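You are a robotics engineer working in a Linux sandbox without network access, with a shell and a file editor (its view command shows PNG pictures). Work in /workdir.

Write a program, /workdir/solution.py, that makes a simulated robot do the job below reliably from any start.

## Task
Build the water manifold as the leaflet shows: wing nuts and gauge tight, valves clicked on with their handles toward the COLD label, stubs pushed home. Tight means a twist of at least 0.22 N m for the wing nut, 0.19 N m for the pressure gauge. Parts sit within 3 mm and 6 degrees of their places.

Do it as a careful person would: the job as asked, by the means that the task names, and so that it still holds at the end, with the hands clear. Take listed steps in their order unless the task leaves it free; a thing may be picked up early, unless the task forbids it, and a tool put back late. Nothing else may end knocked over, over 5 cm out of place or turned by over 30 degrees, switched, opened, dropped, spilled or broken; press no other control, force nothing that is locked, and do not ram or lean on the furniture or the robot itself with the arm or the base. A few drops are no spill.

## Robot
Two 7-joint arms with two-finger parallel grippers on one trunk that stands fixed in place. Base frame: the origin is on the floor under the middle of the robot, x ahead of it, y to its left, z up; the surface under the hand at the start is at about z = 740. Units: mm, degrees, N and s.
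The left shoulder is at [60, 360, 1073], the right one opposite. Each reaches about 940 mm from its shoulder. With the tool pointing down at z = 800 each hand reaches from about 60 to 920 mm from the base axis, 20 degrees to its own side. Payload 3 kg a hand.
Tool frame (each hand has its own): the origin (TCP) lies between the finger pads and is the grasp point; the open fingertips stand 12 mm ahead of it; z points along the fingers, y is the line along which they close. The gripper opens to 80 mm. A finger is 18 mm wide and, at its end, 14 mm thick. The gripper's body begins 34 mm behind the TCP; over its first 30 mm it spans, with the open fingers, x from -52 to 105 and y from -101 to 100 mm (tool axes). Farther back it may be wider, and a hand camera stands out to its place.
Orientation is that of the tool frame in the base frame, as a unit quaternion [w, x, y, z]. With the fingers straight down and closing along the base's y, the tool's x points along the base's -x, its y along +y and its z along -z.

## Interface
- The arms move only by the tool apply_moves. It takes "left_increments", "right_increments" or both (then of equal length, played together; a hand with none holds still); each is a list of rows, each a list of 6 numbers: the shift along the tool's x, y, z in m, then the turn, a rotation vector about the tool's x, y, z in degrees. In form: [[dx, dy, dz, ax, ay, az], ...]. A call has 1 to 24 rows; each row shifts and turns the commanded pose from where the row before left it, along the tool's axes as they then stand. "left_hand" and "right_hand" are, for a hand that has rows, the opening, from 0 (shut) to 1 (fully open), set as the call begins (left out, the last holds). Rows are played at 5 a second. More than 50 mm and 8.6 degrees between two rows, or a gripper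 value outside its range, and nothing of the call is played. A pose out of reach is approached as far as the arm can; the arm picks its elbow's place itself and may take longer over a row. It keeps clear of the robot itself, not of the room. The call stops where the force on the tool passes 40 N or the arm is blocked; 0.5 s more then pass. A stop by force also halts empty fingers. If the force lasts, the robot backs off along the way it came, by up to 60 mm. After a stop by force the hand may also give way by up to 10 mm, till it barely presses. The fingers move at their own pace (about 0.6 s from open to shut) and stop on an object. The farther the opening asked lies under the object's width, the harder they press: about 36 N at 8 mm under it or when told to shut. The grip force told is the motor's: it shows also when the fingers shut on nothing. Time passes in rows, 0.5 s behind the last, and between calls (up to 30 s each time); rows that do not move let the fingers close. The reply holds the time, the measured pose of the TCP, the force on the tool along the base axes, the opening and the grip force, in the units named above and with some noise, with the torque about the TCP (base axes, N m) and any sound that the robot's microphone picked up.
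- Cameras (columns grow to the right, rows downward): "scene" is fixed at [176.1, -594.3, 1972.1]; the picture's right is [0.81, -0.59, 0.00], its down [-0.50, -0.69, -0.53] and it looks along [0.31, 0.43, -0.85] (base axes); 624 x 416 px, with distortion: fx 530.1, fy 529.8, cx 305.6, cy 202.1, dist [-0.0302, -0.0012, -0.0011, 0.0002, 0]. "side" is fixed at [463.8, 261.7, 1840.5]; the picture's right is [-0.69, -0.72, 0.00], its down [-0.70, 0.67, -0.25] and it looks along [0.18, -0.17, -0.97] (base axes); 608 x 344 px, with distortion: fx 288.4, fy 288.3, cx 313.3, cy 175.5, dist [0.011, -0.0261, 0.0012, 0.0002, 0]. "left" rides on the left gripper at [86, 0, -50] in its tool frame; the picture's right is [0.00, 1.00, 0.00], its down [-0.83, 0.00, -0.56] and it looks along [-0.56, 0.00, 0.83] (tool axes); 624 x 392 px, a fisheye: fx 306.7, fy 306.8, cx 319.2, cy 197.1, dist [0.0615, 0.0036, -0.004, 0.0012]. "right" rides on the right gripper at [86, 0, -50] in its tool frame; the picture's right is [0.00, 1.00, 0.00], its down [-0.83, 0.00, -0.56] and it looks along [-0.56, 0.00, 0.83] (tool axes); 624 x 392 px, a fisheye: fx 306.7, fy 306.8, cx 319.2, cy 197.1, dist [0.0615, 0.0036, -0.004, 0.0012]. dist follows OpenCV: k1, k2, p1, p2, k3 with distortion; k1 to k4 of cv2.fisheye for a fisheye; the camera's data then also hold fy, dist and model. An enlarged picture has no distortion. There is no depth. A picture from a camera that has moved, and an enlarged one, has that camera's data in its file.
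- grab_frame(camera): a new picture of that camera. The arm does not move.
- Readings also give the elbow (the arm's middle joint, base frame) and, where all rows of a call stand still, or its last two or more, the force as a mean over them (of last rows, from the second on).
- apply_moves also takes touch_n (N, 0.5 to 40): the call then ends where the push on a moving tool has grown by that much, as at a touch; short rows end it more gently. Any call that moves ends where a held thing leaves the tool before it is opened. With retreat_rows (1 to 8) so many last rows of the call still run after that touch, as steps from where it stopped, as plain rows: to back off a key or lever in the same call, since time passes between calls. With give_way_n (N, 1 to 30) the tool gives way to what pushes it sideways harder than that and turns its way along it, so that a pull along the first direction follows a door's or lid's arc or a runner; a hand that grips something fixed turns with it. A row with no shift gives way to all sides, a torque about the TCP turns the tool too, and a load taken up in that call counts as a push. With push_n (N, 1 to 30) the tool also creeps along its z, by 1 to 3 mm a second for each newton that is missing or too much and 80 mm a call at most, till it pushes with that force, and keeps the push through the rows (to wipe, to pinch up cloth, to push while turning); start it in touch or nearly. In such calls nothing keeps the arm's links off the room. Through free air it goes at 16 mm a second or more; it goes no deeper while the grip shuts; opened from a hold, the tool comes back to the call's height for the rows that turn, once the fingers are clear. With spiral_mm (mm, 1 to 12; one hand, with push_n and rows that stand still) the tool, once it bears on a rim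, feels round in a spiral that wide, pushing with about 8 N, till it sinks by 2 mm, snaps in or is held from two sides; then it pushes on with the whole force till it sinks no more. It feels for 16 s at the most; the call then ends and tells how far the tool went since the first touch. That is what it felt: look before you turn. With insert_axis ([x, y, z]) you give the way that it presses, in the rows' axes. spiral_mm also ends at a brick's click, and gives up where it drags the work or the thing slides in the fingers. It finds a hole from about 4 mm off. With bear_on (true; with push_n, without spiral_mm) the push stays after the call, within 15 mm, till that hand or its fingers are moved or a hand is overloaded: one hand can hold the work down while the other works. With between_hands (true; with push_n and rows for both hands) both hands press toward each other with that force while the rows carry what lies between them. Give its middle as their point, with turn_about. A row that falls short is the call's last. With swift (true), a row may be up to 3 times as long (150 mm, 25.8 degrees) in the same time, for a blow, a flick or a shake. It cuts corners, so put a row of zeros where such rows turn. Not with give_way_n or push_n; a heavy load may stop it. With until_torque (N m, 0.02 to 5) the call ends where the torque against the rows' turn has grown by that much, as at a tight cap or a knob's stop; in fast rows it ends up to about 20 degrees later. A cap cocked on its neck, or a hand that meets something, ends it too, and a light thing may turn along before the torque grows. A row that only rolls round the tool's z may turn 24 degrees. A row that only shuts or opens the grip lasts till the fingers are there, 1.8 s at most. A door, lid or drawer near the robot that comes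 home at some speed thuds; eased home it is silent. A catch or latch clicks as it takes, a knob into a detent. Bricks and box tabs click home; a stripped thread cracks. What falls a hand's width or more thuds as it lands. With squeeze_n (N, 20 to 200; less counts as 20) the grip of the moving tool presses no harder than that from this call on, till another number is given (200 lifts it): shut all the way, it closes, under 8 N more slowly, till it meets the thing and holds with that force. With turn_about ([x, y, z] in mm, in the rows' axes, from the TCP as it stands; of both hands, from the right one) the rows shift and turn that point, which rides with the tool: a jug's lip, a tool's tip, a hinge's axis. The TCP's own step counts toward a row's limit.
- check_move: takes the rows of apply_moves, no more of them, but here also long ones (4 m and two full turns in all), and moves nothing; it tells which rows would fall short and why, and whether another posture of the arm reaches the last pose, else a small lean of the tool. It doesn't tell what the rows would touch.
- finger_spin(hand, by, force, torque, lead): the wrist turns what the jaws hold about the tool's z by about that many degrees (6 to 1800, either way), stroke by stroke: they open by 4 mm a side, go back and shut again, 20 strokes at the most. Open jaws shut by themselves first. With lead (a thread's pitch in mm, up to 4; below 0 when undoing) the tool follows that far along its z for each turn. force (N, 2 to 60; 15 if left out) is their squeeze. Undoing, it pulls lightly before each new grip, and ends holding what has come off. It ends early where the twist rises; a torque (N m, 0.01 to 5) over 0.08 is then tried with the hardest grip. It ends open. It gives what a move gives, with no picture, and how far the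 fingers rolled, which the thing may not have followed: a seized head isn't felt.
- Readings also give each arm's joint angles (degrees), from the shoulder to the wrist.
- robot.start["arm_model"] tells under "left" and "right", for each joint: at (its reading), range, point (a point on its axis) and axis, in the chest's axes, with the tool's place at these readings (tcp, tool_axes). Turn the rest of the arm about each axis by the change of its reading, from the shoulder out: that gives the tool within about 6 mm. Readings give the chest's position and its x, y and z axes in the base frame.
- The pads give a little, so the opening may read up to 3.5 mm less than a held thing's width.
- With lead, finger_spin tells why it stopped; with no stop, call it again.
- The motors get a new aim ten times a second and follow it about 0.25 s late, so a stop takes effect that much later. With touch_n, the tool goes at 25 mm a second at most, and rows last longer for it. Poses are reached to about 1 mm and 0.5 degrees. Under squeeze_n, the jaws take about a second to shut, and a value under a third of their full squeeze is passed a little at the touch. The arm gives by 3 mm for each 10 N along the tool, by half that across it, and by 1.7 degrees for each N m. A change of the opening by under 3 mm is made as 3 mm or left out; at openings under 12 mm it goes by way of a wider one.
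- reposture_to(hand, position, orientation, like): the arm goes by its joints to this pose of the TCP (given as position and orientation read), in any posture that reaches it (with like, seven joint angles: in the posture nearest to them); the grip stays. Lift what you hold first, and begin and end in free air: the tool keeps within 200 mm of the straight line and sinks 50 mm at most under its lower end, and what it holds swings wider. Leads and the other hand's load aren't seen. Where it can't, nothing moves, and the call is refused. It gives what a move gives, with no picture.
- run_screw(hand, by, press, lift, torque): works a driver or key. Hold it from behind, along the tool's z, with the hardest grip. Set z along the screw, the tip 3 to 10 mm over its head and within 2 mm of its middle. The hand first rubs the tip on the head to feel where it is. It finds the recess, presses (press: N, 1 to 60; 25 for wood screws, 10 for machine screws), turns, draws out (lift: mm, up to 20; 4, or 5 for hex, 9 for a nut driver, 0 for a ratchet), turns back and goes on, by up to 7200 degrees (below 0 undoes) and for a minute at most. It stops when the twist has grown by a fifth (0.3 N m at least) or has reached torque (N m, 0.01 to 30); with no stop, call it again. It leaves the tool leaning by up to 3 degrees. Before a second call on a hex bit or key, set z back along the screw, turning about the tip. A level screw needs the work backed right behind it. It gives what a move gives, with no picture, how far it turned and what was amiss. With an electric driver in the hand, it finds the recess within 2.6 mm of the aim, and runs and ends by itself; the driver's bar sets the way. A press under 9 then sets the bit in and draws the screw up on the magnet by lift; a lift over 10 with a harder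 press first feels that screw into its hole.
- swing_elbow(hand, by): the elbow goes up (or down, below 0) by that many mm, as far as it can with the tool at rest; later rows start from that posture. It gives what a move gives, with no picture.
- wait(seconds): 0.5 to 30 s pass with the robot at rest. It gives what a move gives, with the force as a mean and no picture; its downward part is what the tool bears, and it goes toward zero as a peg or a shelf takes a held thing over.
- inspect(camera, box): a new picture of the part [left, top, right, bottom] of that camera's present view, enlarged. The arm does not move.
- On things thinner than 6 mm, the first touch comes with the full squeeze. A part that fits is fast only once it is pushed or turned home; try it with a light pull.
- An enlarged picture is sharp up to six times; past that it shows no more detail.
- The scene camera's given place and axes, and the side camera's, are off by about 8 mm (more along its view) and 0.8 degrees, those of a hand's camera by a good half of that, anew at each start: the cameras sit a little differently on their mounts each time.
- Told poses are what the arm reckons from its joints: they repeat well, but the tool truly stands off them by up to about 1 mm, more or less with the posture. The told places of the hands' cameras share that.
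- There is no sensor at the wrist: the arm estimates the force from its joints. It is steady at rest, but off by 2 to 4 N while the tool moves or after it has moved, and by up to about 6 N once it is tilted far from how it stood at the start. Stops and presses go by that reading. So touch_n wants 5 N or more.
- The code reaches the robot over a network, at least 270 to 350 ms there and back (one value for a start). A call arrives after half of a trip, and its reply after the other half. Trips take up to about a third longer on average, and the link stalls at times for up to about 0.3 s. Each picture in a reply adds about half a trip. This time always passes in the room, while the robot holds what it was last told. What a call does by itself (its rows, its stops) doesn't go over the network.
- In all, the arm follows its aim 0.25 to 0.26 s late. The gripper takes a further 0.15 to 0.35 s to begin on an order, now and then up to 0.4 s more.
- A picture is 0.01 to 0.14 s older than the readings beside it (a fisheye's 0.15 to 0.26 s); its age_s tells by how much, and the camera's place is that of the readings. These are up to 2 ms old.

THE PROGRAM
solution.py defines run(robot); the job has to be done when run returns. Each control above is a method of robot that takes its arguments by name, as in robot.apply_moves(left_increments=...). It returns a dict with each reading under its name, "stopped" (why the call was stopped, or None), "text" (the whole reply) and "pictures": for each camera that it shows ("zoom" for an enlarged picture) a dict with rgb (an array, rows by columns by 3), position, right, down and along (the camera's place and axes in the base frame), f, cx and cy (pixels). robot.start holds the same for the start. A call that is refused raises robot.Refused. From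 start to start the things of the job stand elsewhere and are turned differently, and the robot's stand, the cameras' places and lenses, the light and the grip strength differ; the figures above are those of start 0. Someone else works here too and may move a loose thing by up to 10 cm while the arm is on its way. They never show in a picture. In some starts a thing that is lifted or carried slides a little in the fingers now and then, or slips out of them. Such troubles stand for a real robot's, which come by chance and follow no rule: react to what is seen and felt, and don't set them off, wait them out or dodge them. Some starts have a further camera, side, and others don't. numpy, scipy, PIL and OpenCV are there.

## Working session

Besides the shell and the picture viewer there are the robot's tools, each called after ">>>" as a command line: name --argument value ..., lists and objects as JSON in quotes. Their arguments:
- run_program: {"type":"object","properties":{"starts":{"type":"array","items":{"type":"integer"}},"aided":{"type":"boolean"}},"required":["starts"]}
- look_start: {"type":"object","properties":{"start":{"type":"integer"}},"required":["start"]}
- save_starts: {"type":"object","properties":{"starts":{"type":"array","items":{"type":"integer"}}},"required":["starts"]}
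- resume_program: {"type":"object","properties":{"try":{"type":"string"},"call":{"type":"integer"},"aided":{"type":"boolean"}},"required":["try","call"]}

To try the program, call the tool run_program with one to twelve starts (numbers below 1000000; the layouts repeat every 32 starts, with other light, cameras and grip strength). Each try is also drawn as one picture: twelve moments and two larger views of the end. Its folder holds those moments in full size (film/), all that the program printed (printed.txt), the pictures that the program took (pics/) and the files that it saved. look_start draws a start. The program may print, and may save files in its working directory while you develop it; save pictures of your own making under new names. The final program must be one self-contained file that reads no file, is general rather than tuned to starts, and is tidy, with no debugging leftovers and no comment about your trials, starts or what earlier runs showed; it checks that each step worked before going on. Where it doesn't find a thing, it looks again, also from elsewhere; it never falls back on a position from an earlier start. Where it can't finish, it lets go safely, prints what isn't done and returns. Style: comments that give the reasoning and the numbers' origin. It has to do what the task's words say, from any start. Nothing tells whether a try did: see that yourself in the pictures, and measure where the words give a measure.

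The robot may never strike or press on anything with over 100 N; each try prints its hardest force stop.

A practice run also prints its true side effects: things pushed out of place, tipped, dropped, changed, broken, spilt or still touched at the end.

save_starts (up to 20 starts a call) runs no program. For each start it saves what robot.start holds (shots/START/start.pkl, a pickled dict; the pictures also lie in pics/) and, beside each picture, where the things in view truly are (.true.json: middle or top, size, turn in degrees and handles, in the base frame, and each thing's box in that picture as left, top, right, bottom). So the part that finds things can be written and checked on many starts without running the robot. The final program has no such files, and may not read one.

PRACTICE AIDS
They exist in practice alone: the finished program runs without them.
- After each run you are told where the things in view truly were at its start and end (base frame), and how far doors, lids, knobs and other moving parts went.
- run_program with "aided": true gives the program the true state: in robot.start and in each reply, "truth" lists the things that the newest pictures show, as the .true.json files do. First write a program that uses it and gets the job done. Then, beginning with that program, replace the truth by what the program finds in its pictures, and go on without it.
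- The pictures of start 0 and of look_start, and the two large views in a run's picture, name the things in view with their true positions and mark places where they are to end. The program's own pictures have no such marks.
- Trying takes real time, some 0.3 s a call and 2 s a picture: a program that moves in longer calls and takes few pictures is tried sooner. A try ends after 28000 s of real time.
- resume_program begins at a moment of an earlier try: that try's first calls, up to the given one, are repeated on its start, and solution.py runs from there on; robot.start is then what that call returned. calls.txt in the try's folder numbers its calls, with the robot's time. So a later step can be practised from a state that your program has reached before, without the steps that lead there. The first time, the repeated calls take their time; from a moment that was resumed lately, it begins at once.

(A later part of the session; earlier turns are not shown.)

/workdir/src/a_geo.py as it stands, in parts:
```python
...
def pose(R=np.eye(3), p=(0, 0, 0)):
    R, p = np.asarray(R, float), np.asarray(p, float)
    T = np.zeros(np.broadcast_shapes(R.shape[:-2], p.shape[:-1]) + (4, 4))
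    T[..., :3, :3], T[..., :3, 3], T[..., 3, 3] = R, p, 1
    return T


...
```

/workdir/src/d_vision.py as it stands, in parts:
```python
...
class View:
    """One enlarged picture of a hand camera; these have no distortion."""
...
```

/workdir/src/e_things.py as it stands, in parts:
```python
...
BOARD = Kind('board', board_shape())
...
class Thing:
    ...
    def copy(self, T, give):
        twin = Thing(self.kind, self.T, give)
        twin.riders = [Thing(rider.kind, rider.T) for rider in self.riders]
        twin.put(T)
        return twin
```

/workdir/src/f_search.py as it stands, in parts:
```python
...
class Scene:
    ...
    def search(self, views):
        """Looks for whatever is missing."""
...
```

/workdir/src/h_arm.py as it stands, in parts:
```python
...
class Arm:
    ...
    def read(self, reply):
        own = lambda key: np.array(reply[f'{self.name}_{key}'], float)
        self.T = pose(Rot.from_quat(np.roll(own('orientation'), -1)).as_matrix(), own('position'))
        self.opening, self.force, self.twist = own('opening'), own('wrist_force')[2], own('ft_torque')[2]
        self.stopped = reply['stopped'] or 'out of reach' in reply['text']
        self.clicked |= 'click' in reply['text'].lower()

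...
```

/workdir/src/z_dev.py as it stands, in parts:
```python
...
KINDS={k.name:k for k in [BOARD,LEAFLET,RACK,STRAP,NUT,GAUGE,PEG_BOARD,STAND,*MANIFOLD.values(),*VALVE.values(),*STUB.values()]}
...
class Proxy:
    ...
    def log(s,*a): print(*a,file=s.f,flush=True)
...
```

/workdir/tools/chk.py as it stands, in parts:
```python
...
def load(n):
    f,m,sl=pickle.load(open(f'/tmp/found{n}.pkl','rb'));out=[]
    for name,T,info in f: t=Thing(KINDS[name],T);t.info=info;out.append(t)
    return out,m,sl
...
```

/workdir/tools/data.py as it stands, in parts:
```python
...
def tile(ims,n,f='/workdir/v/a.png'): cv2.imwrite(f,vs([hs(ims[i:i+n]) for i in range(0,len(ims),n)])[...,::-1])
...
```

```bash
cd /workdir; for n in 5 44 45; do echo "---- $n"; grep -B6 "SETBACK" runs/027_start$n/log.txt | cut -c1-300; done
```

```text
---- 5
    missing [] mounts [array([ 2.8, -4.2, -3.7, -0.3, -0.1,  0.4]), array([-4. ,  2.7, -4.4, -0.2, -0.2, -0.5])]
== advance @25 t 48 
== pick @25 t 48  right cold manifold at [750.  -59.4 761.5] lean 5/5 to [572.6 -43.7 764.1] cold manifold cost 4.6
#26 cpu 29.1 t 81.9 r n15 d502 a83 {'hand': 1.0} p [749.3 -46.5 829.3] F [ 0.6 -0.8  0.1] Mz 0.07 o 80.1 q [24, 54, 0, 73, 6, 51, -70] right joints allow a turn about the tool's z of: [210.0, -160.0]
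#27 cpu 0.0 pic right [124, 0, 512, 388]
      fit cold manifold (10, 5) q 0.14 e 0.00 [  5.3 -13.2   2.4  -2.3   0.9  -0.2]
!! SETBACK the cold manifold is not where it was
--
== pick @363 t 869  right blue valve at [ 396.6 -104.6  768.2] lean 10/10 to [569.3  29.8 792.4] cold valve 1 cost 1.7
#364 cpu 0.7 t 872.2 r n8 d59 a52 {'hand': 1.0} p [ 400.9 -102.3  841.8] F [0.1 1.3 2.1] Mz 0.02 o 79.5 q [-5, 12, 39, 146, -3, 33, -143] right joints allow a turn about the tool's z of: [270.0, -100.0]
#365 cpu 0.0 pic right [200, 61, 449, 310]
      fit blue valve (10, 5) q 0.28 e 0.00 [-1.4 -0.6  0.8 -0.   0.   2.6]
      fit blue valve (6, 3) q 0.20 e 0.00 [ 1.7  0.2  2.6  0.1  2.  -0.5]
      fit blue valve (6, 3) q 0.28 e 0.00 [-0.  -0.   0.8 -0.  -0.1  0. ]
!! SETBACK the blue valve is not where it was
--
#485 cpu 0.0 t 1180.6 l n1 d0 a0 {'hand': 0.41} p [570.9 -71.1 844.6] F [-0.3  0.8 -1.2] Mz 0.05 o 32.5 q [-109, -42, 146, 103, 36, 39, -209] left joints allow a turn about the tool's z of: [10.0, -340.0]
#486 cpu 0.0 t 1182.2 l n4 d42 a0  p [571.  -71.4 885.7] F [-0.9  1.2 -1.8] Mz 0.02 o 32.5 q [-106, -38, 143, 104, 33, 42, -207] left joints allow a turn about the tool's z of: [10.0, -340.0]
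== see_seated @486 t 1182 left cold valve 3 
#487 cpu 0.0 pic left [184, 91, 472, 380]
      fit board (6, 3) q 0.44 e 0.63 [-0.3  0.3  0.3 -0.3 -0.1 -0. ]
      fit blue valve (5, 2) q 0.30 e 0.00 [  0.7  -0.5   1.4   1.3   0.8 -10. ]
!! SETBACK the cold valve 3 does not sit right
--
#567 cpu 0.0 t 1392.0 l n1 d0 a0 {'hand': 0.41} p [657.7   3.5 844.5] F [ 0.2 -0.1 -1. ] Mz 0.04 o 32.5 q [-111, -56, 131, 88, 47, 59, -187] left joints allow a turn about the tool's z of: [30.0, -310.0]
#568 cpu 0.0 t 1393.7 l n4 d43 a0  p [657.5   4.  886.7] F [-0.2  1.  -0.5] Mz 0.04 o 32.5 q [-110, -52, 128, 88, 45, 63, -186] left joints allow a turn about the tool's z of: [40.0, -310.0]
== see_seated @568 t 1394 left hot valve 1 
#569 cpu 0.0 pic left [176, 77, 470, 370]
      fit board (6, 3) q 0.47 e 0.64 [ 0.1  0.1  1.1 -0.2 -0.1  0.1]
      fit red valve (5, 2) q 0.32 e 0.00 [ 0.9  0.2  4.7  0.   2.3 -1.5]
!! SETBACK the hot valve 1 does not sit right
---- 44
#53 cpu 0.0 t 145.8 l n3 d47 a16  p [ 418.6  559.7 1047.9] F [-1.5 -0.4 -0.3] Mz 0.00 o 22.4 q [-48, -24, 18, 145, 9, 57, -36] left joints allow a turn about the tool's z of: [230.0, -190.0]
#54 cpu 0.0 t 149.6 r n14 d449 a18 {'hand': 1.0} p [ 628.8 -251.4  828.5] F [ 0.5  0.2 -0.2] Mz 0.08 o 80.1 q [0, 33, 10, 108, -3, 54, 17] right joints allow a turn about the tool's z of: [140.0, -260.0]
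#55 cpu 0.0 pic right [167, 76, 476, 385]
      fit strap (10, 5) q 0.82 e 0.00 [ 1.1  0.9 -1.1 -0.4 -0.4 -0.1]
      fit strap (6, 3) q 0.83 e 0.00 [-0.1  0.  -0.4 -0.  -0.1  0. ]
#56 cpu 0.1 t 155.1 r n7 d78 a1 {'touch_n': 8, 'hand': 0.42} p [ 635.9 -251.5  757.2] F [0.5 0.9 0.4] Mz 0.00 o 33.7 q [1, 42, 9, 105, -4, 48, 17] right joints allow a turn about the tool's z of: [130.0, -260.0]
!! SETBACK the fingers met something at the strap
--
#198 cpu 0.1 t 469.7 l n21 d696 a129  p [ 419.2  558.3 1053.6] F [-0.6 -0.1 -0.4] Mz 0.02 o 52.8 q [-146, 42, 124, 142, -37, 69, 1] left joints allow a turn about the tool's z of: [230.0, -120.0]
#199 cpu 0.0 t 474.0 r n17 d547 a69 {'hand': 1.0} p [442.6 -85.3 831. ] F [-2.  -2.3 -1.8] Mz -0.06 o 79.6 q [48, 35, -10, 107, -4, 83, -11] right joints allow a turn about the tool's z of: [170.0, -240.0]
#200 cpu 0.0 pic right [227, 198, 407, 378]
      fit wing nut (10, 5) q 0.76 e 0.00 [-0.6  1.5  0.2  0.6 -0.6  0. ]
      fit wing nut (6, 3) q 0.75 e 0.00 [-0.  -0.  -0.   0.1 -0.1  0. ]
#201 cpu 0.1 t 479.7 r n7 d80 a0 {'touch_n': 8, 'hand': 0.67} p [447.  -82.3 756.5] F [-1.1 -1.6 -0.9] Mz 0.01 o 53.7 q [48, 44, -10, 103, -2, 77, -11] right joints allow a turn about the tool's z of: [170.0, -230.0]
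!! SETBACK the fingers met something at the wing nut
--
      fit blue valve (6, 3) q 0.36 e 0.00 [ 0.2  0.3  0.7 -0.1  6.9  0.3]
      fit blue valve (6, 3) q 0.50 e 0.00 [ 0.3 -0.  -0.2  0.  -0.   0.5]
#427 cpu 0.6 t 988.1 l n7 d75 a1 {'touch_n': 8, 'hand': 0.42} p [480.3 186.3 756.2] F [0.2 1.9 2.2] Mz -0.03 o 33.7 q [-59, 67, 61, 150, 26, -17, 62] left joints allow a turn about the tool's z of: [360.0, -110.0]
#428 cpu 0.0 t 989.5 l n1 d0 a0 {'hand': 0.0} p [480.4 186.3 756.1] F [0.6 2.4 2.3] Mz -0.02 o 23.5 q [-59, 67, 61, 150, 26, -17, 62] left joints allow a turn about the tool's z of: [360.0, -110.0]
== set_down @428 t 990 left blue valve at [482.3 161.9 751.1] lean 47/45 to [434.5   1.  740.2] bench cost 11.2
#429 cpu 0.0 t 994.0 l n24 d254 a172  p [449.   64.4 865. ] F [-2.9  4.   0.2] Mz 0.15 o 0.0 q [-45, 45, 63, 154, -20, -13, 2] left joints allow a turn about the tool's z of: [280.0, -220.0] stopped in row 19 (left hand): the held thing left the tool; the commanded pose is now the measured one
!! SETBACK the left hand was stopped on its way
--
== press @490 t 1155 cold valve 2
#491 cpu 0.6 t 1159.2 l n11 d2 a80 {'hand': 0.0} p [620.3  42.6 886.6] F [0.5 2.5 1.3] Mz -0.01 o 0.0 q [-92, -67, 104, 101, 69, 73, -81] left joints allow a turn about the tool's z of: [150.0, -200.0]
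== see_seated @491 t 1159 left cold valve 2 
#492 cpu 0.0 pic left [156, 50, 461, 355]
      fit board (6, 3) q 0.43 e 0.60 [0.3 0.2 0.  0.2 0.  0. ]
      fit blue valve (5, 2) q 0.45 e 0.00 [-0.2 -0.8  0.1 -0.2 -0.2  8.8]
!! SETBACK the cold valve 2 does not sit right
---- 45
      fit blue valve (6, 3) q 0.31 e 0.00 [ 0.4 -0.   0.3  2.2 -1.8  0.7]
      fit blue valve (6, 3) q 0.54 e 0.00 [-0.   0.   0.4 -0.1 -0.1 -0. ]
#384 cpu 0.5 t 910.8 l n7 d73 a0 {'touch_n': 8, 'hand': 0.42} p [655.2 151.9 761.7] F [ 1.3 -1.1  0.6] Mz -0.14 o 33.8 q [7, 69, 8, 56, 15, 96, 29] left joints allow a turn about the tool's z of: [260.0, -100.0]
#385 cpu 0.0 t 912.2 l n1 d0 a0 {'hand': 0.0} p [655.3 151.8 761.4] F [ 0.7 -1.2  0.6] Mz -0.18 o 23.3 q [7, 69, 9, 56, 16, 96, 29] left joints allow a turn about the tool's z of: [260.0, -100.0]
== set_down @385 t 912 left blue valve at [635.4 149.9 751.7] lean 47/45 to [764.5 119.  740.2] bench cost 12.5
#386 cpu 0.0 t 913.7 l n19 d187 a120  p [655.4 151.8 834.8] F [ 0.7 -0.5 -0.8] Mz -0.13 o 0.0 q [6, 60, 9, 61, 16, 100, 30] left joints allow a turn about the tool's z of: [260.0, -100.0] stopped in row 3 (left hand): the held thing left the tool; the commanded pose is now the measured one
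!! SETBACK the left hand was stopped on its way
--
#444 cpu 0.0 t 1048.8 r n4 d26 a0  p [507.6  39.  885.7] F [ 1.6 -0.7 -3.4] Mz -0.03 o 0.0 q [-6, 35, 50, 114, -36, 48, -22] right joints allow a turn about the tool's z of: [160.0, -200.0]
== see_seated @444 t 1049 right cold valve 2 
#445 cpu 0.0 pic right [171, 70, 468, 367]
      fit board (6, 3) q 0.44 e 0.64 [-0.1 -0.1  0.7  0.1  0.   0. ]
      fit blue valve (5, 2) q 0.28 e 0.00 [ 0.1  1.  -1.   2.4 -0.2 -0.6]
== advance @445 t 1049 
!! SETBACK no way to bring the cold valve 3
--
    blue valve [486.5 291.2 751.5] tilt 92
    wing nut [608.2   4.3 810.1] tilt 0
    wing nut [364.9 -14.1 810.4] tilt 0
    rack [ 663.5 -280.9  756.5] tilt 0
    missing [] mounts [array([ 0.7,  2.5, -4.9, -0.6, -0. ,  0.1]), array([-5.5, -0.6,  9.2,  0.1, -0. , -0.2])]
== advance @471 t 1100 
!! SETBACK no way to bring the cold valve 3
--
#496 cpu 9.1 t 1175.6 r n24 d860 a87 {'hand': 1.0} p [476.9 265.9 823.2] F [ 1.2 -0.1 -2.2] Mz 0.03 o 80.0 q [-96, -63, 138, 72, 44, 60, -49] right joints allow a turn about the tool's z of: [170.0, -170.0]
#497 cpu 0.0 t 1176.6 r n1 d0 a0 {'hand': 1.0} p [477.6 265.5 822.4] F [ 0.1  0.  -2.1] Mz 0.02 o 80.0 q [-96, -63, 138, 72, 44, 59, -49] right joints allow a turn about the tool's z of: [170.0, -170.0]
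#498 cpu 0.0 pic right [194, 127, 418, 350]
      fit blue valve (10, 5) q 0.51 e 0.00 [0.  1.  0.3 0.1 0.4 0.3]
      fit blue valve (6, 3) q 0.37 e 0.00 [ 0.3  5.4 -1.6 -6.2 -7.1 -0.3]
      fit blue valve (6, 3) q 0.51 e 0.00 [ 0.   0.   0.6  0.1  0.  -0. ]
!! SETBACK no way to take the blue valve
```

```bash
cd /workdir; cat > tools/lg.sh <<'E'
#!/bin/bash
# lg.sh RUN FROM TO : condensed log
awk -v a=$2 -v b=$3 '/^#/{n=substr($1,2)+0} n>=a&&n<=b' /workdir/runs/$1/log.txt | sed -E "s/(left|right) joints allow a turn about the tool's z of: \[[^]]*\]//; s/stopped in row ([0-9]+) \((left|right) hand\): the /STOP\1 /; s/; the commanded pose.*//; s/ on the tool changed by as much as was asked| grew by the amount asked//; s/cpu 0\.[0-9] //; s/ e 0.00//; s/[{}']//g; s/ +/ /g; s/-0\. /0 /g; s/\. / /g" | grep -v "^== \(advance\|line_up\|see_load\|see_seated\)\| pic " | ( [ -z "$Q" ] && sed -E 's/ q \[[^]]*\]//' || cat ) | cut -c1-200
E
chmod +x tools/lg.sh; grep -n "== \(tighten\|press\|insert\|set_down\|survey\)" runs/027_start44/log.txt | sed -E 's/ +/ /g; s/ at \[.*\] lean/ lean/; s/to \[.*\]//' | cut -d: -f2 | cut -c4-; tools/lg.sh 027_start44 128 197
```

```text
survey @4 t 8
insert @30 t 94 left cold manifold lean 15/15  cold manifold cost 5.0
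insert @43 t 124 left hot manifold lean 30/30  hot manifold cost 8.1
survey @61 t 165
insert @86 t 221 right strap lean 15/15  strap at the closed end cost 4.0
insert @99 t 253 right strap lean 0/0  strap at the inlet end cost 1.7
insert @115 t 287 right wing nut lean 50/40  wing nut at the closed end cost 7.1
tighten @123 t 300 wing nut at the closed end
set_down @192 t 453 left wing nut lean 0/0  bench cost 9.8
survey @206 t 490
insert @231 t 543 right wing nut lean 45/45  wing nut at the inlet end cost 6.6
tighten @239 t 559 wing nut at the inlet end
insert @306 t 707 right gauge lean 0/0  gauge cost 0.7
tighten @314 t 722 gauge
set_down @366 t 837 left blue valve lean 47/45  bench cost 10.3
insert @375 t 861 left blue valve lean 0/0  cold valve 1 cost 2.2
press @386 t 884 cold valve 1
set_down @397 t 914 left red valve lean 47/45  bench cost 10.8
insert @406 t 937 left red valve lean 0/0  hot valve 1 cost 2.0
press @417 t 960 hot valve 1
set_down @428 t 990 left blue valve lean 47/45  bench cost 11.2
survey @435 t 1005
set_down @461 t 1080 left blue valve lean 3/3  bench cost 18.0
set_down @470 t 1105 left blue valve lean 47/45  bench cost 11.6
insert @479 t 1130 left blue valve lean 0/0  cold valve 2 cost 2.1
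press @490 t 1155 cold valve 2
#128 t 316.3 l n5 d43 a0 touch_n: 8 p [668.4 132.4 823 ] F [0.4 1.3 0 ] Mz 0.14 o 56.1 
#129 t 318.5 l n1 d0 a0 hand: 0.0 p [668.4 132.5 823.2] F [-3.5 0.6 0.2] Mz 0.14 o 16.3 
#130 t 320.2 l n4 d1 a78 until_torque: 0.37 p [667.8 132.6 822.8] F [-8.4 1.6 4.1] Mz -0.02 o 16.3 
#131 t 322.1 l n1 d0 a0 hand: 0.7 p [667.7 132.7 822.7] F [-0.6 0.8 -0.3] Mz -0.05 o 56.3 
#132 t 324.7 l n9 d1 a180 p [669.9 133.3 821.4] F [-1 2.2 -0.5] Mz -0.01 o 56.3 
#133 t 326.7 l n1 d0 a0 hand: 0.0 p [669.7 133.6 821.3] F [-1.5 3.7 0.4] Mz 0.09 o 16.5 
#134 t 329.3 l n8 d2 a180 until_torque: 0.37 p [667.9 132.4 820.4] F [-9.5 2.6 3.1] Mz 0.11 o 16.5 
#135 t 331.2 l n1 d0 a0 hand: 0.7 p [668 132.5 820.5] F [-0.9 2.3 0.4] Mz 0.12 o 55.7 
#136 t 333.8 l n9 d2 a180 p [670.8 133.1 820.6] F [ 0.1 2.2 -0.4] Mz -0.07 o 55.7 
#137 t 335.6 l n1 d0 a0 hand: 0.0 p [670.5 133.8 820.7] F [-0.5 0.8 -0.1] Mz 0.06 o 16.5 
#138 t 338.2 l n8 d1 a179 until_torque: 0.37 p [668.2 132.6 820.2] F [-6.4 -2 1.5] Mz -0.10 o 16.5 
#139 t 340.0 l n1 d0 a0 hand: 0.7 p [668.2 132.6 820.2] F [-0.5 1.1 1.4] Mz -0.11 o 55.7 
#140 t 342.6 l n9 d1 a180 p [671.5 134.4 821.5] F [-1.1 0.7 -0.6] Mz 0.09 o 55.7 
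#141 t 344.5 l n1 d0 a0 hand: 0.0 p [671.3 134.1 821.2] F [-1.4 1.2 -1.4] Mz 0.02 o 16.3 
#142 t 346.9 l n8 d1 a180 until_torque: 0.37 p [668.4 132.7 820.7] F [-7.8 0.4 0.8] Mz -0.09 o 16.3 
#143 t 348.9 l n1 d0 a0 hand: 0.7 p [668.5 132.8 820.7] F [-0.9 1.5 -0.2] Mz -0.05 o 56.3 
#144 t 351.6 l n9 d0 a180 p [671.5 134.7 820.6] F [-0.2 1.4 -0.4] Mz 0.04 o 56.3 
#145 t 353.2 l n1 d0 a0 hand: 0.0 p [671.7 134 819.9] F [-0.4 1 0.2] Mz 0.15 o 16.5 
#146 t 355.6 l n8 d1 a180 until_torque: 0.37 p [669 132.9 819.4] F [-6.6 1.2 0.2] Mz -0.13 o 16.3 
#147 t 357.5 l n1 d0 a0 hand: 0.7 p [669 132.9 819.4] F [-0.7 2.4 -0.5] Mz -0.14 o 56.3 
#148 t 360.1 l n9 d1 a180 p [671.2 134.2 820.3] F [-0.4 1.2 0.4] Mz -0.03 o 56.3 
#149 t 361.9 l n1 d0 a0 hand: 0.0 p [671.2 133.9 820.1] F [0.3 0.2 0 ] Mz 0.01 o 16.3 
#150 t 364.6 l n9 d1 a180 until_torque: 0.37 p [669.2 133.5 819.3] F [-2.8 0.1 0.7] Mz -0.01 o 16.3 
#151 t 366.0 l n1 d0 a0 hand: 0.7 p [670.3 133.6 819.6] F [-1.1 1.4 0.3] Mz 0.04 o 56.3 
#152 t 368.6 l n9 d2 a180 p [669.2 133.6 818.9] F [-0.4 0.4 -0.1] Mz -0.02 o 56.3 
#153 t 370.6 l n1 d0 a0 hand: 0.0 p [669.4 133.4 819 ] F [ 0 -0.5 0.2] Mz -0.08 o 16.3 
#154 t 373.7 l n9 d1 a180 until_torque: 0.37 p [670.3 134.1 818.3] F [ 4 3.6 -0.4] Mz 0.08 o 16.3 
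#155 t 375.5 l n1 d0 a0 hand: 0.7 p [670.3 134.1 818.4] F [ 0.4 2.2 -0.5] Mz 0.08 o 56.3 
#156 t 378.1 l n9 d2 a181 p [667.6 133.3 818.3] F [-0.8 1.6 -2.3] Mz -0.03 o 56.3 
#157 t 379.9 l n1 d0 a0 hand: 0.0 p [667.2 132.5 818.9] F [-3 2.8 -1.1] Mz 0.00 o 16.3 
#158 t 382.4 l n8 d1 a179 until_torque: 0.37 p [669.9 133.9 817.7] F [3.8 6.2 0.5] Mz -0.10 o 16.3 
#159 t 384.2 l n1 d0 a0 hand: 0.7 p [669.9 133.9 817.7] F [-2.2 2.5 0.1] Mz -0.05 o 56.3 
#160 t 386.8 l n9 d2 a180 p [666.2 131.8 817.7] F [-0.9 1.5 -1.4] Mz -0.08 o 56.3 
#161 t 388.4 l n1 d0 a0 hand: 0.0 p [665.9 132.2 818.1] F [-1.6 3.1 -1.2] Mz 0.00 o 16.3 
#162 t 391.2 l n9 d1 a180 until_torque: 0.37 p [668.1 133.3 817.6] F [4.9 6.2 0.2] Mz 0.07 o 16.3 
#163 t 393.0 l n1 d0 a0 hand: 0.7 p [668.1 133.2 817.5] F [-1.4 2.3 0.1] Mz 0.04 o 56.3 
#164 t 395.6 l n9 d1 a180 p [667 131.3 816.7] F [-1.7 1.4 -0.6] Mz -0.02 o 56.3 
#165 t 397.3 l n1 d0 a0 hand: 0.0 p [666.2 131.9 816.7] F [-4.4 4.3 0.4] Mz -0.05 o 16.3 
#166 t 399.9 l n9 d1 a180 until_torque: 0.37 p [667.8 133.1 816.2] F [1.9 5 0.4] Mz -0.02 o 16.3 
#167 t 401.8 l n1 d0 a0 hand: 0.7 p [667.8 133.1 816.2] F [-2.3 1.7 -0.3] Mz -0.02 o 56.3 
#168 t 404.4 l n9 d1 a180 p [667.4 130.2 817.2] F [-2.3 1.8 -0.6] Mz -0.04 o 56.3 
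#169 t 406.0 l n1 d0 a0 hand: 0.0 p [667.3 132.2 816.5] F [-3.1 4.5 -1 ] Mz -0.02 o 16.3 
#170 t 408.6 l n9 d1 a180 until_torque: 0.37 p [667.6 132.3 815.9] F [-2.4 3.8 -1.1] Mz 0.05 o 16.3 
#171 t 410.1 l n1 d0 a0 hand: 0.7 p [667.1 130.8 816 ] F [-1.9 0.4 -0.7] Mz 0.06 o 56.3 
#172 t 412.9 l n9 d3 a180 p [668.5 132.8 816.4] F [-1.3 0.6 0.7] Mz -0.05 o 56.3 
#173 t 414.7 l n1 d0 a0 hand: 0.0 p [668.7 132.9 815.7] F [-1.4 0.9 0.5] Mz 0.00 o 16.3 
#174 t 418.5 l n15 d1 a180 until_torque: 0.37 p [666.3 131.7 815.1] F [-7 -1.6 -0.5] Mz -0.10 o 16.3 
#175 t 420.7 l n1 d0 a0 hand: 0.7 p [666.3 131.8 815.1] F [-1.4 2.2 -0.7] Mz -0.07 o 56.3 
#176 t 423.5 l n9 d3 a180 p [671.2 133.4 816.9] F [-0.5 1.9 -0.8] Mz -0.05 o 56.3 
#177 t 425.5 l n1 d0 a0 hand: 0.0 p [671.2 133.8 816.5] F [-0.7 1.8 -1.1] Mz -0.05 o 16.3 
#178 t 430.7 l n15 d1 a179 until_torque: 0.37 p [669.9 134.4 816.5] F [-1.2 1.5 0.6] Mz -0.16 o 16.5 STOP15 torque
#179 t 431.7 l n1 d0 a3 p [669.9 134.3 816.5] F [-1.9 1.4 -0.2] Mz 0.06 o 16.5 
#180 t 432.8 l n1 d0 a3 p [670.1 134.4 816.5] F [-2 1.7 -0.4] Mz 0.44 o 16.5 
#181 t 433.8 l n1 d0 a3 p [670.1 134.4 816.5] F [-2 1.4 1.3] Mz 0.25 o 16.5 
#182 t 434.9 l n1 d0 a3 p [670.1 134.4 816.5] F [-0.3 -1.2 0.2] Mz 0.21 o 16.5 
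#183 t 436.1 l n1 d0 a3 p [670.1 134.5 816.5] F [-1 0.9 0.6] Mz 0.28 o 16.5 
#184 t 437.1 l n1 d0 a3 p [670.1 134.5 816.5] F [-0.3 2.2 0.7] Mz 0.30 o 16.5 
#185 t 438.2 l n1 d0 a3 p [670.1 134.5 816.5] F [1.2 1.9 0.4] Mz 0.51 o 16.5 
#186 t 439.6 l n1 d0 a0 hand: 0.7 p [670.2 134.4 816.6] F [0 1.5 0.4] Mz -0.10 o 55.7 
#187 t 441.2 l n4 d41 a0 p [670.2 134.4 857.6] F [-1 2.5 -0.6] Mz 0.08 o 55.7 
 fit board (6, 3) q 0.42 e 0.67 [ 0.7 1.4 1 -0.1 0.1 -0.4]
 fit wing nut (5, 2) q 0.20 [-0.1 0 0.2 0.2 1.7 2.7]
== pick @188 t 441 left wing nut at [443.9 -89.3 749.2] lean 0/0 to [433 -98.3 748.9] bench cost 10.3
#189 t 445.2 l n10 d320 a14 hand: 1.0 p [449.1 -89.4 827.5] F [-1.6 2.3 0 ] Mz 0.02 o 79.6 
 fit wing nut (10, 5) q 0.65 [-0.4 -1 0.2 0 0.5 -0.5]
 fit wing nut (6, 3) q 0.65 [ 0 0 0.5 0 0.1 0 ]
#191 t 451.1 l n7 d75 a0 touch_n: 8, hand: 0.67 p [450.2 -91.7 754.2] F [-1.9 0.9 -0.3] Mz 0.07 o 53.7 
#192 t 453.0 l n1 d0 a0 hand: 0.0 p [450.3 -91.6 754.2] F [-1.8 0.7 -0.3] Mz 0.07 o 42.9 
== set_down @192 t 453 left wing nut at [443.6 -90.3 749.4] lean 0/0 to [433 -98.3 748.9] bench cost 9.8
#193 t 456.1 l n11 d82 a53 p [444.4 -85.9 828.8] F [-1.3 1.6 -0.7] Mz 0.08 o 42.9 
 fit wing nut (6, 3) q 0.52 [ 0.5 0.3 0.6 -0.1 -0.2 -0.8]
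#195 t 461.3 l n7 d78 a1 touch_n: 8 p [444 -85.8 754.1] F [-1 1.6 0.9] Mz 0.02 o 42.9 STOP7 force
#196 t 462.7 l n1 d0 a0 hand: 0.66 p [444 -85.8 754.1] F [-0.9 1.6 0.7] Mz 0.02 o 52.8 
#197 t 464.6 l n5 d73 a0 p [443.8 -86 827 ] F [-0.9 0.3 -0.8] Mz -0.08 o 52.8 
== pick @197 t 465 right wing nut at [440.7 -90.3 748.9] lean 45/45 to [ 655.3 -109.1 806.7] wing nut at the inlet end cost 7.5
```

View /workdir/runs/027_start5/film.png

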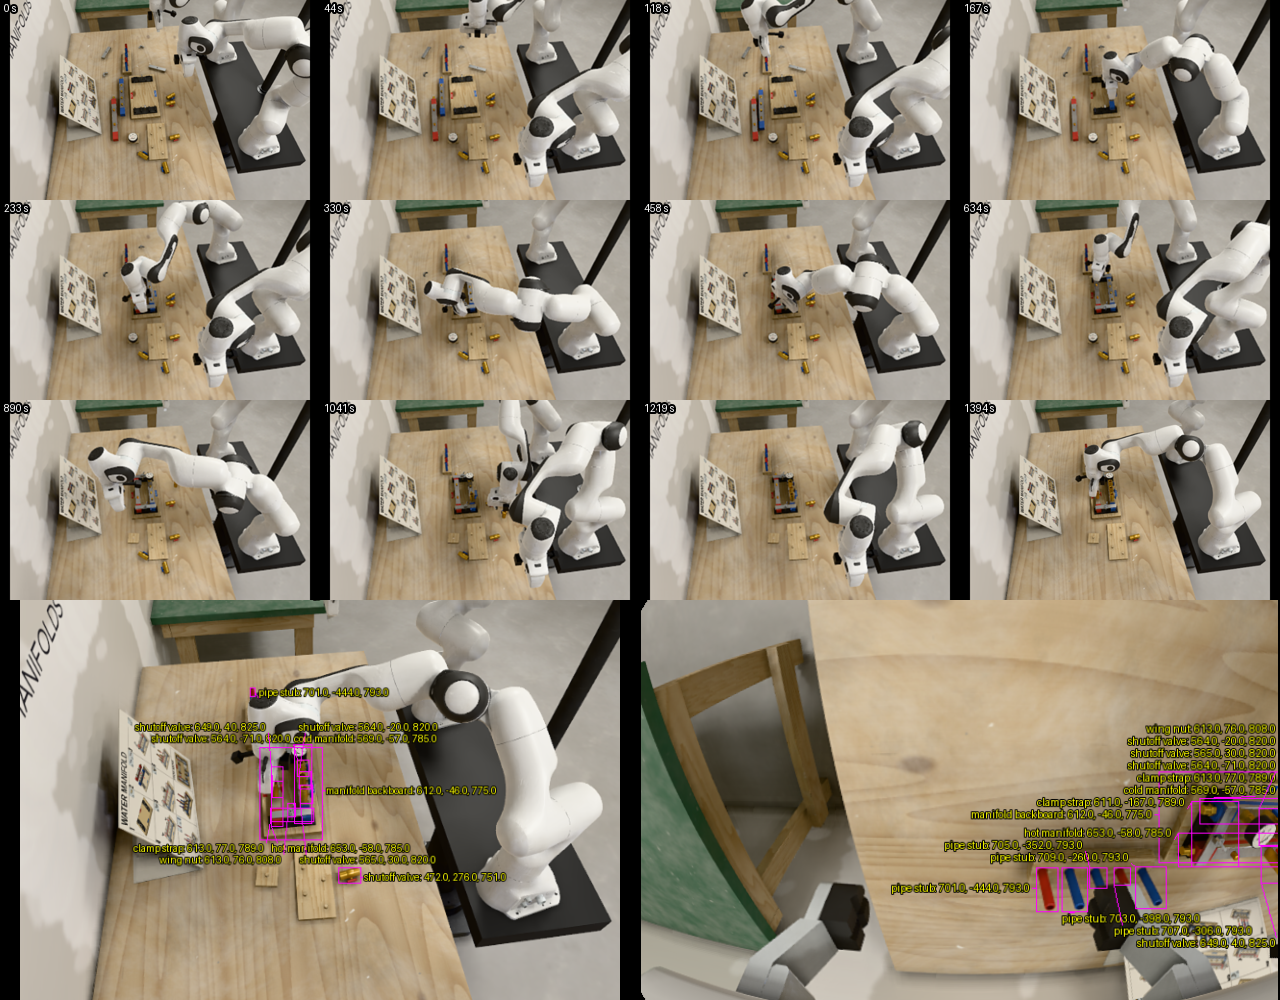

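```bash
cd /workdir; tools/lg.sh 027_start44 314 420 | grep -v "hand: 0.75\| n9 d. a18[01] p" | cut -c1-170
```

```text
 fit board (6, 3) q 0.44 e 0.60 [-0.4 -0.3 0 -0.2 -0.2 0 ]
 fit gauge (5, 2) q 0.51 [ 0.3 0.9 -0.9 -0.8 0.4 1.5]
== tighten @314 t 722 gauge
 fit board (6, 3) q 0.40 e 0.58 [-0.7 -0.7 -0.1 0 0.1 0.1]
 fit gauge (5, 2) q 0.58 [ 0.3 0.6 1.6 0.1 -0.5 -0.3]
#317 t 729.3 r n3 d4 a0 p [612.5 -60.4 889.2] F [-1.4 -0.1 -0.4] Mz 0.04 o 59.2 
#318 t 732.6 r n5 d47 a0 touch_n: 8 p [612.3 -60.6 842.3] F [-1.9 0.6 -0.2] Mz 0.10 o 59.2 
#319 t 734.0 r n1 d0 a0 hand: 0.58 p [612.2 -60.3 842.5] F [-1.6 0.8 0.1] Mz 0.06 o 49.1 
#320 t 736.8 r n9 d2 a193 until_torque: 0.37 p [614.8 -62.1 841.7] F [ 1.6 -1.2 0.3] Mz 0.02 o 49.1 
#323 t 743.1 r n1 d0 a0 hand: 0.58 p [610.9 -60.6 839.6] F [-1.9 -2 -0.4] Mz -0.01 o 49.3 
#324 t 745.6 r n8 d2 a179 until_torque: 0.37 p [613.6 -61.9 838.9] F [ 4.4 -2.6 0 ] Mz 0.11 o 49.3 
#327 t 751.9 r n1 d0 a0 hand: 0.58 p [610.6 -60.5 839.1] F [-3 -3.2 0.3] Mz -0.09 o 49.3 
#328 t 755.3 r n9 d1 a180 until_torque: 0.37 p [613.1 -61 838.5] F [ 1.4 -5.4 0.3] Mz 0.07 o 49.3 
#331 t 761.8 r n1 d0 a0 hand: 0.58 p [611.9 -60.3 838.5] F [ 0.6 -1.8 -0.1] Mz 0.11 o 49.3 
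#332 t 764.4 r n9 d1 a180 until_torque: 0.37 p [612 -60.1 838 ] F [ 1.6 -4.1 -0.5] Mz 0.11 o 49.3 
#335 t 770.5 r n1 d0 a0 hand: 0.58 p [613.6 -60.5 838.2] F [-0.5 -1.5 1 ] Mz 0.01 o 49.3 
#336 t 773.2 r n9 d1 a180 until_torque: 0.37 p [610.8 -59.7 837.1] F [-9.9 -2.1 2.3] Mz -0.01 o 49.3 
#339 t 778.9 r n1 d0 a0 hand: 0.58 p [616.5 -61.3 837.5] F [-1.9 -0.8 -0.1] Mz 0.05 o 49.3 
#340 t 781.5 r n9 d1 a180 until_torque: 0.37 p [614 -57.2 836.6] F [-5.2 6.1 0.1] Mz 0.15 o 49.3 
#343 t 787.6 r n1 d0 a0 hand: 0.58 p [615.4 -62 838 ] F [-1.4 3.6 1.2] Mz 0.10 o 49.1 
#344 t 791.4 r n15 d1 a180 until_torque: 0.37 p [617.5 -64.9 837.5] F [ 4 1.4 -1.3] Mz 0.13 o 49.1 
#347 t 796.9 r n1 d0 a0 hand: 0.58 p [611.9 -62.9 836.5] F [-4.1 -3.2 0.3] Mz 0.16 o 49.3 
#348 t 800.9 r n16 d1 a180 until_torque: 0.37 p [613.4 -64.4 835.9] F [-0.9 -6.6 -0.7] Mz 0.10 o 49.1 
#351 t 806.8 r n1 d0 a0 hand: 0.58 p [612.4 -59.5 835.4] F [-2.7 -3.6 -0.5] Mz 0.07 o 48.8 
#352 t 810.0 r n15 d1 a180 until_torque: 0.37 p [612.1 -57.4 835.6] F [ 0.6 4 -1 ] Mz -0.09 o 49.5 STOP12 torque
#353 t 811.0 r n1 d0 a3 p [611.6 -57.8 835.7] F [ 1.3 1.2 -1.3] Mz 0.29 o 49.3 
#354 t 812.0 r n1 d0 a3 p [611.6 -57.9 835.6] F [-0.8 1.9 -0.3] Mz 0.28 o 49.3 
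#355 t 813.1 r n1 d0 a3 p [610.6 -59 835.5] F [-4 0.5 -0.3] Mz 0.30 o 49.1 
#356 t 814.1 r n1 d0 a3 p [610.9 -58.8 835.5] F [-1.7 1.4 -0.6] Mz 0.34 o 49.1 
#357 t 815.1 r n1 d0 a3 p [610.9 -58.7 835.5] F [-1.5 0.2 -0.7] Mz 0.34 o 48.8 
#358 t 816.1 r n1 d0 a3 p [610.9 -58.7 835.6] F [-0.8 -0.3 -1.1] Mz 0.60 o 49.1 
#360 t 819.4 r n5 d47 a0 p [611.3 -58.6 882.3] F [-2 0.3 -0.4] Mz 0.06 o 60.1 
 fit board (6, 3) q 0.46 e 0.64 [-1 2.1 0.1 0 -0.1 -1.2]
 fit gauge (5, 2) q 0.61 [ 0.1 0.8 -0.5 -0.4 1.1 0.7]
== pick @361 t 819 left blue valve at [583.2 481.2 751.3] lean 47/45 to [585.2 492.2 740.2] bench cost 11.9
#362 cpu 2.1 t 826.0 r n16 d562 a23 p [ 424 -559.4 1053.4] F [-1.7 0.8 -1.3] Mz 0.14 o 60.1 
#363 t 829.5 l n13 d299 a93 hand: 1.0 p [594.4 501.8 830.2] F [-2.6 2.5 1.1] Mz 0.28 o 79.9 
 fit blue valve (10, 5) q 0.47 [-0.2 0.1 1.5 3.5 15.1 -0.6]
 fit blue valve (6, 3) q 0.36 [0.5 0.2 0.5 3 6.9 0.2]
 fit blue valve (6, 3) q 0.51 [ 0.3 -0.1 -0.1 0 0 0.6]
#365 t 835.6 l n7 d75 a0 touch_n: 8, hand: 0.42 p [593.3 504.2 757.1] F [-2 1.6 2.7] Mz 0.36 o 33.4 
#366 t 837.0 l n1 d0 a0 hand: 0.0 p [593.6 504.2 757.2] F [-2 2.2 2.8] Mz 0.30 o 23.5 
== set_down @366 t 837 left blue valve at [583.3 481.2 751.2] lean 47/45 to [585.2 492.2 740.2] bench cost 10.3
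#367 t 842.3 l n22 d116 a142 p [581.5 496.1 866.7] F [-1.1 2.7 0.2] Mz 0.01 o 23.5 
 fit blue valve (6, 3) q 0.47 [-0.2 0.2 -0.9 -1.1 0 -1.5]
#369 t 847.6 l n7 d77 a2 touch_n: 8 p [581.9 495.5 793.8] F [-1.5 3.4 3.9] Mz -0.14 o 23.5 STOP7 force
#370 t 849.2 l n1 d0 a0 hand: 0.42 p [581.9 495.5 793.8] F [-1.5 3.1 3.7] Mz -0.13 o 33.4 
#371 t 851.0 l n5 d60 a0 p [581.8 495.1 854 ] F [-1.1 3.2 0.3] Mz -0.20 o 33.4 
== pick @371 t 851 left blue valve at [590.5 495.6 768.3] lean 0/0 to [624.6 95.5 792 ] cold valve 1 cost 2.7
#372 t 854.4 l n10 d22 a72 hand: 1.0 p [585.7 492.4 833.6] F [-1.8 1 0.8] Mz 0.07 o 80.1 
 fit blue valve (10, 5) q 0.32 [ 0.7 -0.5 0.7 -0.2 0.2 -3.1]
 fit blue valve (6, 3) q 0.26 [-1.6 -0.6 2.9 0.4 -2 -2.7]
 fit blue valve (6, 3) q 0.32 [ 0.1 -0.2 0.7 0 0 -2.3]
#374 t 859.3 l n6 d45 a5 touch_n: 8, hand: 0.42 p [586.1 492.6 789.4] F [-0.6 1.8 2.3] Mz 0.18 o 34.3 
#375 t 860.7 l n1 d0 a0 hand: 0.0 p [585.9 492.6 789.5] F [-0.9 2.2 2.1] Mz 0.18 o 23.1 
== insert @375 t 861 left blue valve at [591.3 495 769 ] lean 0/0 to [624.6 95.5 792 ] cold valve 1 cost 2.2
#376 t 866.4 l n24 d409 a170 p [616.9 171.7 891.8] F [-0.3 1.5 -0.6] Mz -0.12 o 23.1 
#377 t 868.4 l n6 d77 a39 p [624.5 95 893 ] F [-0.2 1.6 0.2] Mz -0.08 o 23.1 
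 fit blue valve (6, 3) q 0.28 [ 1.1 -0.4 1 0.9 2.6 -1.5]
 fit blue valve (10, 5) q 0.28 [ 1 -0.7 1 1 2.5 1 ]
 fit blue valve (10, 5) q 0.10 [ -7.8 1.4 -10.5 16.1 44.1 11.4]
 fit blue valve (10, 5) q 0.28 [ 7.2 -3.7 -2 -4.2 -16.8 9.2]
 fit board (6, 3) q 0.48 e 0.66 [0 -2.1 0.8 -0.3 0.1 0.1]
#379 t 872.1 l n3 d33 a3 touch_n: 8 p [623.2 94 861.5] F [-0.8 1.8 1.6] Mz 0.13 o 23.1 
 fit blue valve (6, 3) q 0.31 [-1.3 0.3 -1.1 -0.8 -2.5 0.8]
 fit blue valve (10, 5) q 0.26 [-2.1 1.3 -1.8 -1.7 -5 -5.1]
 fit blue valve (10, 5) q 0.28 [-6.5 2 0 6.2 19.1 0.4]
 fit blue valve (10, 5) q 0.27 [ 5.9 -1.8 -2.3 -6.4 -18.9 -2.5]
 fit board (3,) q 0.38 e 0.64 [-0.4 0.3 0.6 0.2 -0.4 -0.3]
 fit cold manifold (2,) q 0.73 [ 0.1 -0.1 0.2 -0.1 0.2 0.1]
#381 t 876.0 l n13 d25 a3 touch_n: 8 p [625.1 93.5 848.6] F [ 0.2 1.6 -2.3] Mz 0.01 o 23.1 STOP10 force
== push @381 t 876 left cold valve 1 
#382 t 878.1 l n5 d10 a0 touch_n: 12.0 p [625.6 93 846.4] F [-0.6 2.2 1.7] Mz -0.05 o 23.1 STOP5 force
#383 t 880.7 l n10 d19 a0 touch_n: 24 p [625.8 92.8 841.2] F [2 1.1 2.5] Mz 0.03 o 22.9 heard: snap STOP9 force
#384 t 881.9 l n1 d0 a0 hand: 0.41 p [625.1 93.1 840.9] F [-0.2 2.1 3.2] Mz -0.05 o 33.0 
#385 t 883.7 l n5 d46 a0 p [624.9 93.6 886.6] F [-1 2.5 1.2] Mz -0.13 o 33.0 
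 fit board (6, 3) q 0.44 e 0.64 [-0.2 -0.5 0.5 0.1 -0.2 0.1]
 fit blue valve (5, 2) q 0.28 [-0.1 -0.1 -0.2 1.8 3.6 2.8]
== press @386 t 884 cold valve 1
#387 t 889.0 l n17 d1 a129 hand: 0.0 p [624.9 93.1 886.5] F [-1.4 2.2 0.8] Mz 0.00 o 0.0 
 fit board (6, 3) q 0.47 e 0.63 [ 0.6 0.5 0.9 0 0 0.1]
 fit blue valve (5, 2) q 0.45 [ 0.4 -1.2 -1.3 -1.1 0 5.7]
#389 t 893.0 l n7 d29 a0 touch_n: 8 p [625.8 93.1 860.8] F [-0.9 0.6 3.4] Mz 0.00 o 0.0 STOP7 force
== push @389 t 893 left cold valve 1 
#390 t 894.8 l n6 d12 a0 touch_n: 15.0 p [625.6 93 860.7] F [-1.9 1.5 3.3] Mz 0.01 o 0.0 STOP5 force
#391 t 897.3 l n12 d24 a0 touch_n: 30 p [625.6 92.9 860.5] F [-1.9 0.9 4.1] Mz -0.05 o 0.0 STOP8 force
#392 t 899.0 l n4 d26 a0 p [625.4 93.7 885.6] F [0.2 1.5 1.5] Mz -0.13 o 0.0 
 fit board (6, 3) q 0.47 e 0.63 [ 0.3 0.1 0.9 0 -0.1 0 ]
 fit blue valve (5, 2) q 0.46 [ 0.2 -1 -1.3 -1.9 -0.3 5 ]
== pick @393 t 899 left red valve at [590 281.6 761.3] lean 47/45 to [434.5 1 740.2] bench cost 11.7
#394 cpu 3.5 t 906.4 l n13 d212 a92 hand: 1.0 p [614.1 280 831.5] F [-0.7 1.2 1 ] Mz 0.23 o 79.6 
 fit red valve (10, 5) q 0.59 [ 0.9 -0.1 -0.3 -3.2 -1 0.2]
 fit red valve (6, 3) q 0.33 [ 0.4 -0.1 0.2 1.6 -2.6 0.5]
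 fit red valve (6, 3) q 0.57 [-0.1 0 -0.1 -0.1 -0.1 0 ]
#396 t 912.3 l n7 d65 a0 touch_n: 8, hand: 0.42 p [616.4 280.6 767.5] F [-0.6 2.1 2.4] Mz 0.22 o 33.9 
#397 t 913.7 l n1 d0 a0 hand: 0.0 p [616.4 280.6 767.6] F [-0.5 2.1 2.5] Mz 0.20 o 23.5 
== set_down @397 t 914 left red valve at [590.9 281.6 761.2] lean 47/45 to [434.5 1 740.2] bench cost 10.8
#398 t 918.7 l n20 d396 a123 p [434.1 7.4 867.6] F [-0.4 2.5 0.5] Mz -0.05 o 23.5 
 fit red valve (6, 3) q 0.52 [ 0 0.6 -0.5 -0.6 0.5 -2.7]
#400 t 923.8 l n7 d78 a3 touch_n: 8 p [433.8 6.2 793.4] F [-2.1 1.4 7 ] Mz 0.22 o 23.5 
#401 t 925.5 l n1 d0 a0 hand: 0.42 p [433.7 6.1 793.4] F [-1.5 1.2 1.9] Mz 0.22 o 33.4 
#402 t 927.3 l n5 d61 a0 p [433.6 7.3 850.4] F [-2.2 1.6 1.1] Mz 0.08 o 33.4 
== pick @402 t 927 left red valve at [440.5 0.5 768.2] lean 0/0 to [706.9 61.5 793 ] hot valve 1 cost 2.6
#403 t 931.1 l n11 d22 a78 hand: 1.0 p [434.6 1.3 831.2] F [-0.8 2.3 2 ] Mz 0.07 o 80.1 
 fit red valve (10, 5) q 0.45 [-0.2 -0.3 0.8 -0.1 -0.2 3.4]
 fit red valve (6, 3) q 0.38 [ 2.9 2.1 3.5 -0.4 0.4 3.1]
 fit red valve (6, 3) q 0.45 [0 0 0.7 0 -0.1 -0.1]
#405 t 936.0 l n7 d43 a12 touch_n: 8, hand: 0.42 p [435 0.3 789.4] F [-0.9 1.4 1.6] Mz 0.00 o 34.3 
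#406 t 937.4 l n1 d0 a0 hand: 0.0 p [435 0.3 789.6] F [-0.9 1.5 1.8] Mz 0.00 o 23.8 
== insert @406 t 937 left red valve at [440.2 0.1 768.9] lean 0/0 to [706.9 61.5 793 ] hot valve 1 cost 2.0
#407 t 943.1 l n24 d362 a166 p [683.1 56.4 910.8] F [-1 2.8 -0.3] Mz 0.01 o 23.8 
#408 t 944.5 l n3 d44 a15 p [706.7 61.7 881.8] F [-0.4 1 1.3] Mz -0.07 o 23.8 
 fit red valve (6, 3) q 0.40 [ 2.5 1 -3.3 -0.5 0.5 -0.3]
 fit red valve (10, 5) q 0.36 [-1.6 -0.5 0.5 1.2 -2.6 0.4]
 fit red valve (10, 5) q 0.38 [ 8.6 4.2 -6.2 7.1 -17.9 -4.1]
 fit red valve (10, 5) q 0.38 [-3.8 -1.6 -3 -8.3 19 -4.3]
 fit board (6, 3) q 0.44 e 0.59 [-0.5 0.1 1 0.1 0.1 0 ]
#410 t 947.5 l n3 d20 a1 touch_n: 8 p [704.6 59.4 865.5] F [-1.3 2.8 1.7] Mz 0.01 o 23.8 
 fit red valve (6, 3) q 0.36 [-2.6 -0.8 3.2 0.5 -0.7 -0.6]
 fit red valve (10, 5) q 0.37 [-2.6 -0.9 3.1 0.5 -0.7 0.3]
 fit red valve (10, 5) q 0.32 [ 0.9 1.2 2.7 10.7 -20.8 2.8]
 fit red valve (10, 5) q 0.30 [-14.1 -6.2 4.3 -5.7 13.1 2.4]
 fit board (3,) q 0.36 e 0.57 [ 0.2 0.2 0.8 -0.1 0 -0.1]
 fit hot manifold (2,) q 0.64 [-0.1 0.1 0.2 0.1 0.2 0 ]
#412 t 951.5 l n13 d30 a1 touch_n: 8 p [706.9 61.1 848 ] F [ 1 0.1 -3.5] Mz -0.06 o 23.8 STOP11 force
== push @412 t 952 left hot valve 1 
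#413 t 953.4 l n5 d10 a0 touch_n: 12.0 p [707.3 61 847.3] F [-4.5 3.3 11.8] Mz 0.03 o 23.8 
#414 t 956.4 l n10 d19 a0 touch_n: 24 p [708.4 61.4 839.3] F [ 1.3 -0.2 0.6] Mz 0.10 o 23.8 heard: snap STOP10 force
#415 t 957.6 l n1 d0 a0 hand: 0.42 p [706.6 61 838.7] F [-0.5 0.5 1.5] Mz -0.02 o 33.7 
#416 t 959.5 l n5 d48 a0 p [706.1 61.2 886.3] F [0.7 1.4 0.9] Mz -0.15 o 33.7 
 fit board (6, 3) q 0.41 e 0.57 [ 0.2 -0.7 1.1 0 0.1 0 ]
 fit red valve (5, 2) q 0.43 [ 0.5 0.4 0.2 -0.2 0.9 -0.2]
== press @417 t 960 hot valve 1
#418 t 964.1 l n13 d1 a96 hand: 0.0 p [706.3 61.4 887.2] F [-1.3 0.8 0.2] Mz -0.09 o 0.0 
 fit board (6, 3) q 0.42 e 0.57 [-0.2 -0.2 0.8 0.1 0.1 0 ]
 fit red valve (5, 2) q 0.45 [ 0.4 0.8 0.5 -0.2 0.7 0.4]
#420 t 968.1 l n7 d30 a0 touch_n: 8 p [707.1 60.2 860.9] F [-2.5 0.3 7 ] Mz 0.11 o 0.0 
== push @420 t 968 left hot valve 1 
```

```bash
cd /workdir; ls runs/027_start44/pics | sed -n '1,4p;$p'; cat > tools/rec.py <<'E'
import sys;ARGS=sys.argv[1:];sys.argv=sys.argv[:1]
exec(open('/workdir/tools/fake.py').read())
_R={}
def rec(run):
    if run not in _R: _R[run]=pickle.load(open(f'/workdir/runs/{run}/rec.pkl','rb'))
    return _R[run]
def state(d):
    th=[Thing(KINDS[n],T,g) for n,T,g in d['things']];b=[t for t in th if t.kind is BOARD]
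    for i,f in d['seats']:
        if i is not None: b[0].riders.append(th[i])
    return th
def shot(run,n):
    """view, things (as believed before), things (as believed at the next dump), index of the load"""
    R,S=rec(run);_,_,k,d=[r for r in R if r[0]==n][0];f=f'/workdir/runs/{run}/pics/{n:03d}_zoom'
    p=json.load(open(f+'.json'));p['rgb']=cv2.imread(f+'.png')[...,::-1].copy()
    a=A(k['camera']);m=d['arms'][k['camera']=='right'];a.mount,a.wood,_,a.load,a.hold,a.opening=m
    nxt=sorted([(r[0]-.5,r[3]) for r in R if r[1]=='inspect' and r[0]>n]+[(c,s) for c,s in S.items() if c>=n],key=lambda x:x[0])
    return View(p,a),state(d),state(nxt[0][1]) if nxt else None
def pics(run,pat):
    """picture numbers whose following log lines match"""
    out=[];n=None;ctx=''
    for l in open(f'/workdir/runs/{run}/log.txt'):
        if l.startswith('==') and not l.startswith('== see_load'): ctx=l
        if l.startswith('#') and ' pic ' in l: n=int(l.split()[0][1:]);c=ctx
        elif n and l.startswith('      fit') and re.search(pat,c+l,re.S): out.append((n,c.split()[1],l.split('fit ')[1].split(' (')[0]));n=None
    return out
import re
E
cat > /tmp/t.py <<'E'
exec(open('/workdir/tools/rec.py').read())
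ims=[]
for n in (373,378,380,386,388,393,404,409,411,417,419,492):
    v,b,a=shot('027_start44',n);ims.append(cv2.resize(v.rgb,(440,440),interpolation=cv2.INTER_AREA));cv2.putText(ims[-1],str(n),(5,25),0,.8,(255,255,0),2)
tile(ims,4)
E
python3 /tmp/t.py
```

```text
000_left.json
000_left.png
000_right.json
000_right.png
545_zoom.pngTraceback (most recent call last):
  File "/tmp/t.py", line 4, in <module>
    v,b,a=shot('027_start44',n);ims.append(cv2.resize(v.rgb,(440,440),interpolation=cv2.INTER_AREA));cv2.putText(ims[-1],str(n),(5,25),0,.8,(255,255,0),2)
          ~~~~^^^^^^^^^^^^^^^^^
  File "<string>", line 15, in shot
FileNotFoundError: [Errno 2] No such file or directory: '/workdir/runs/027_start44/pics/373_zoom.json'
```

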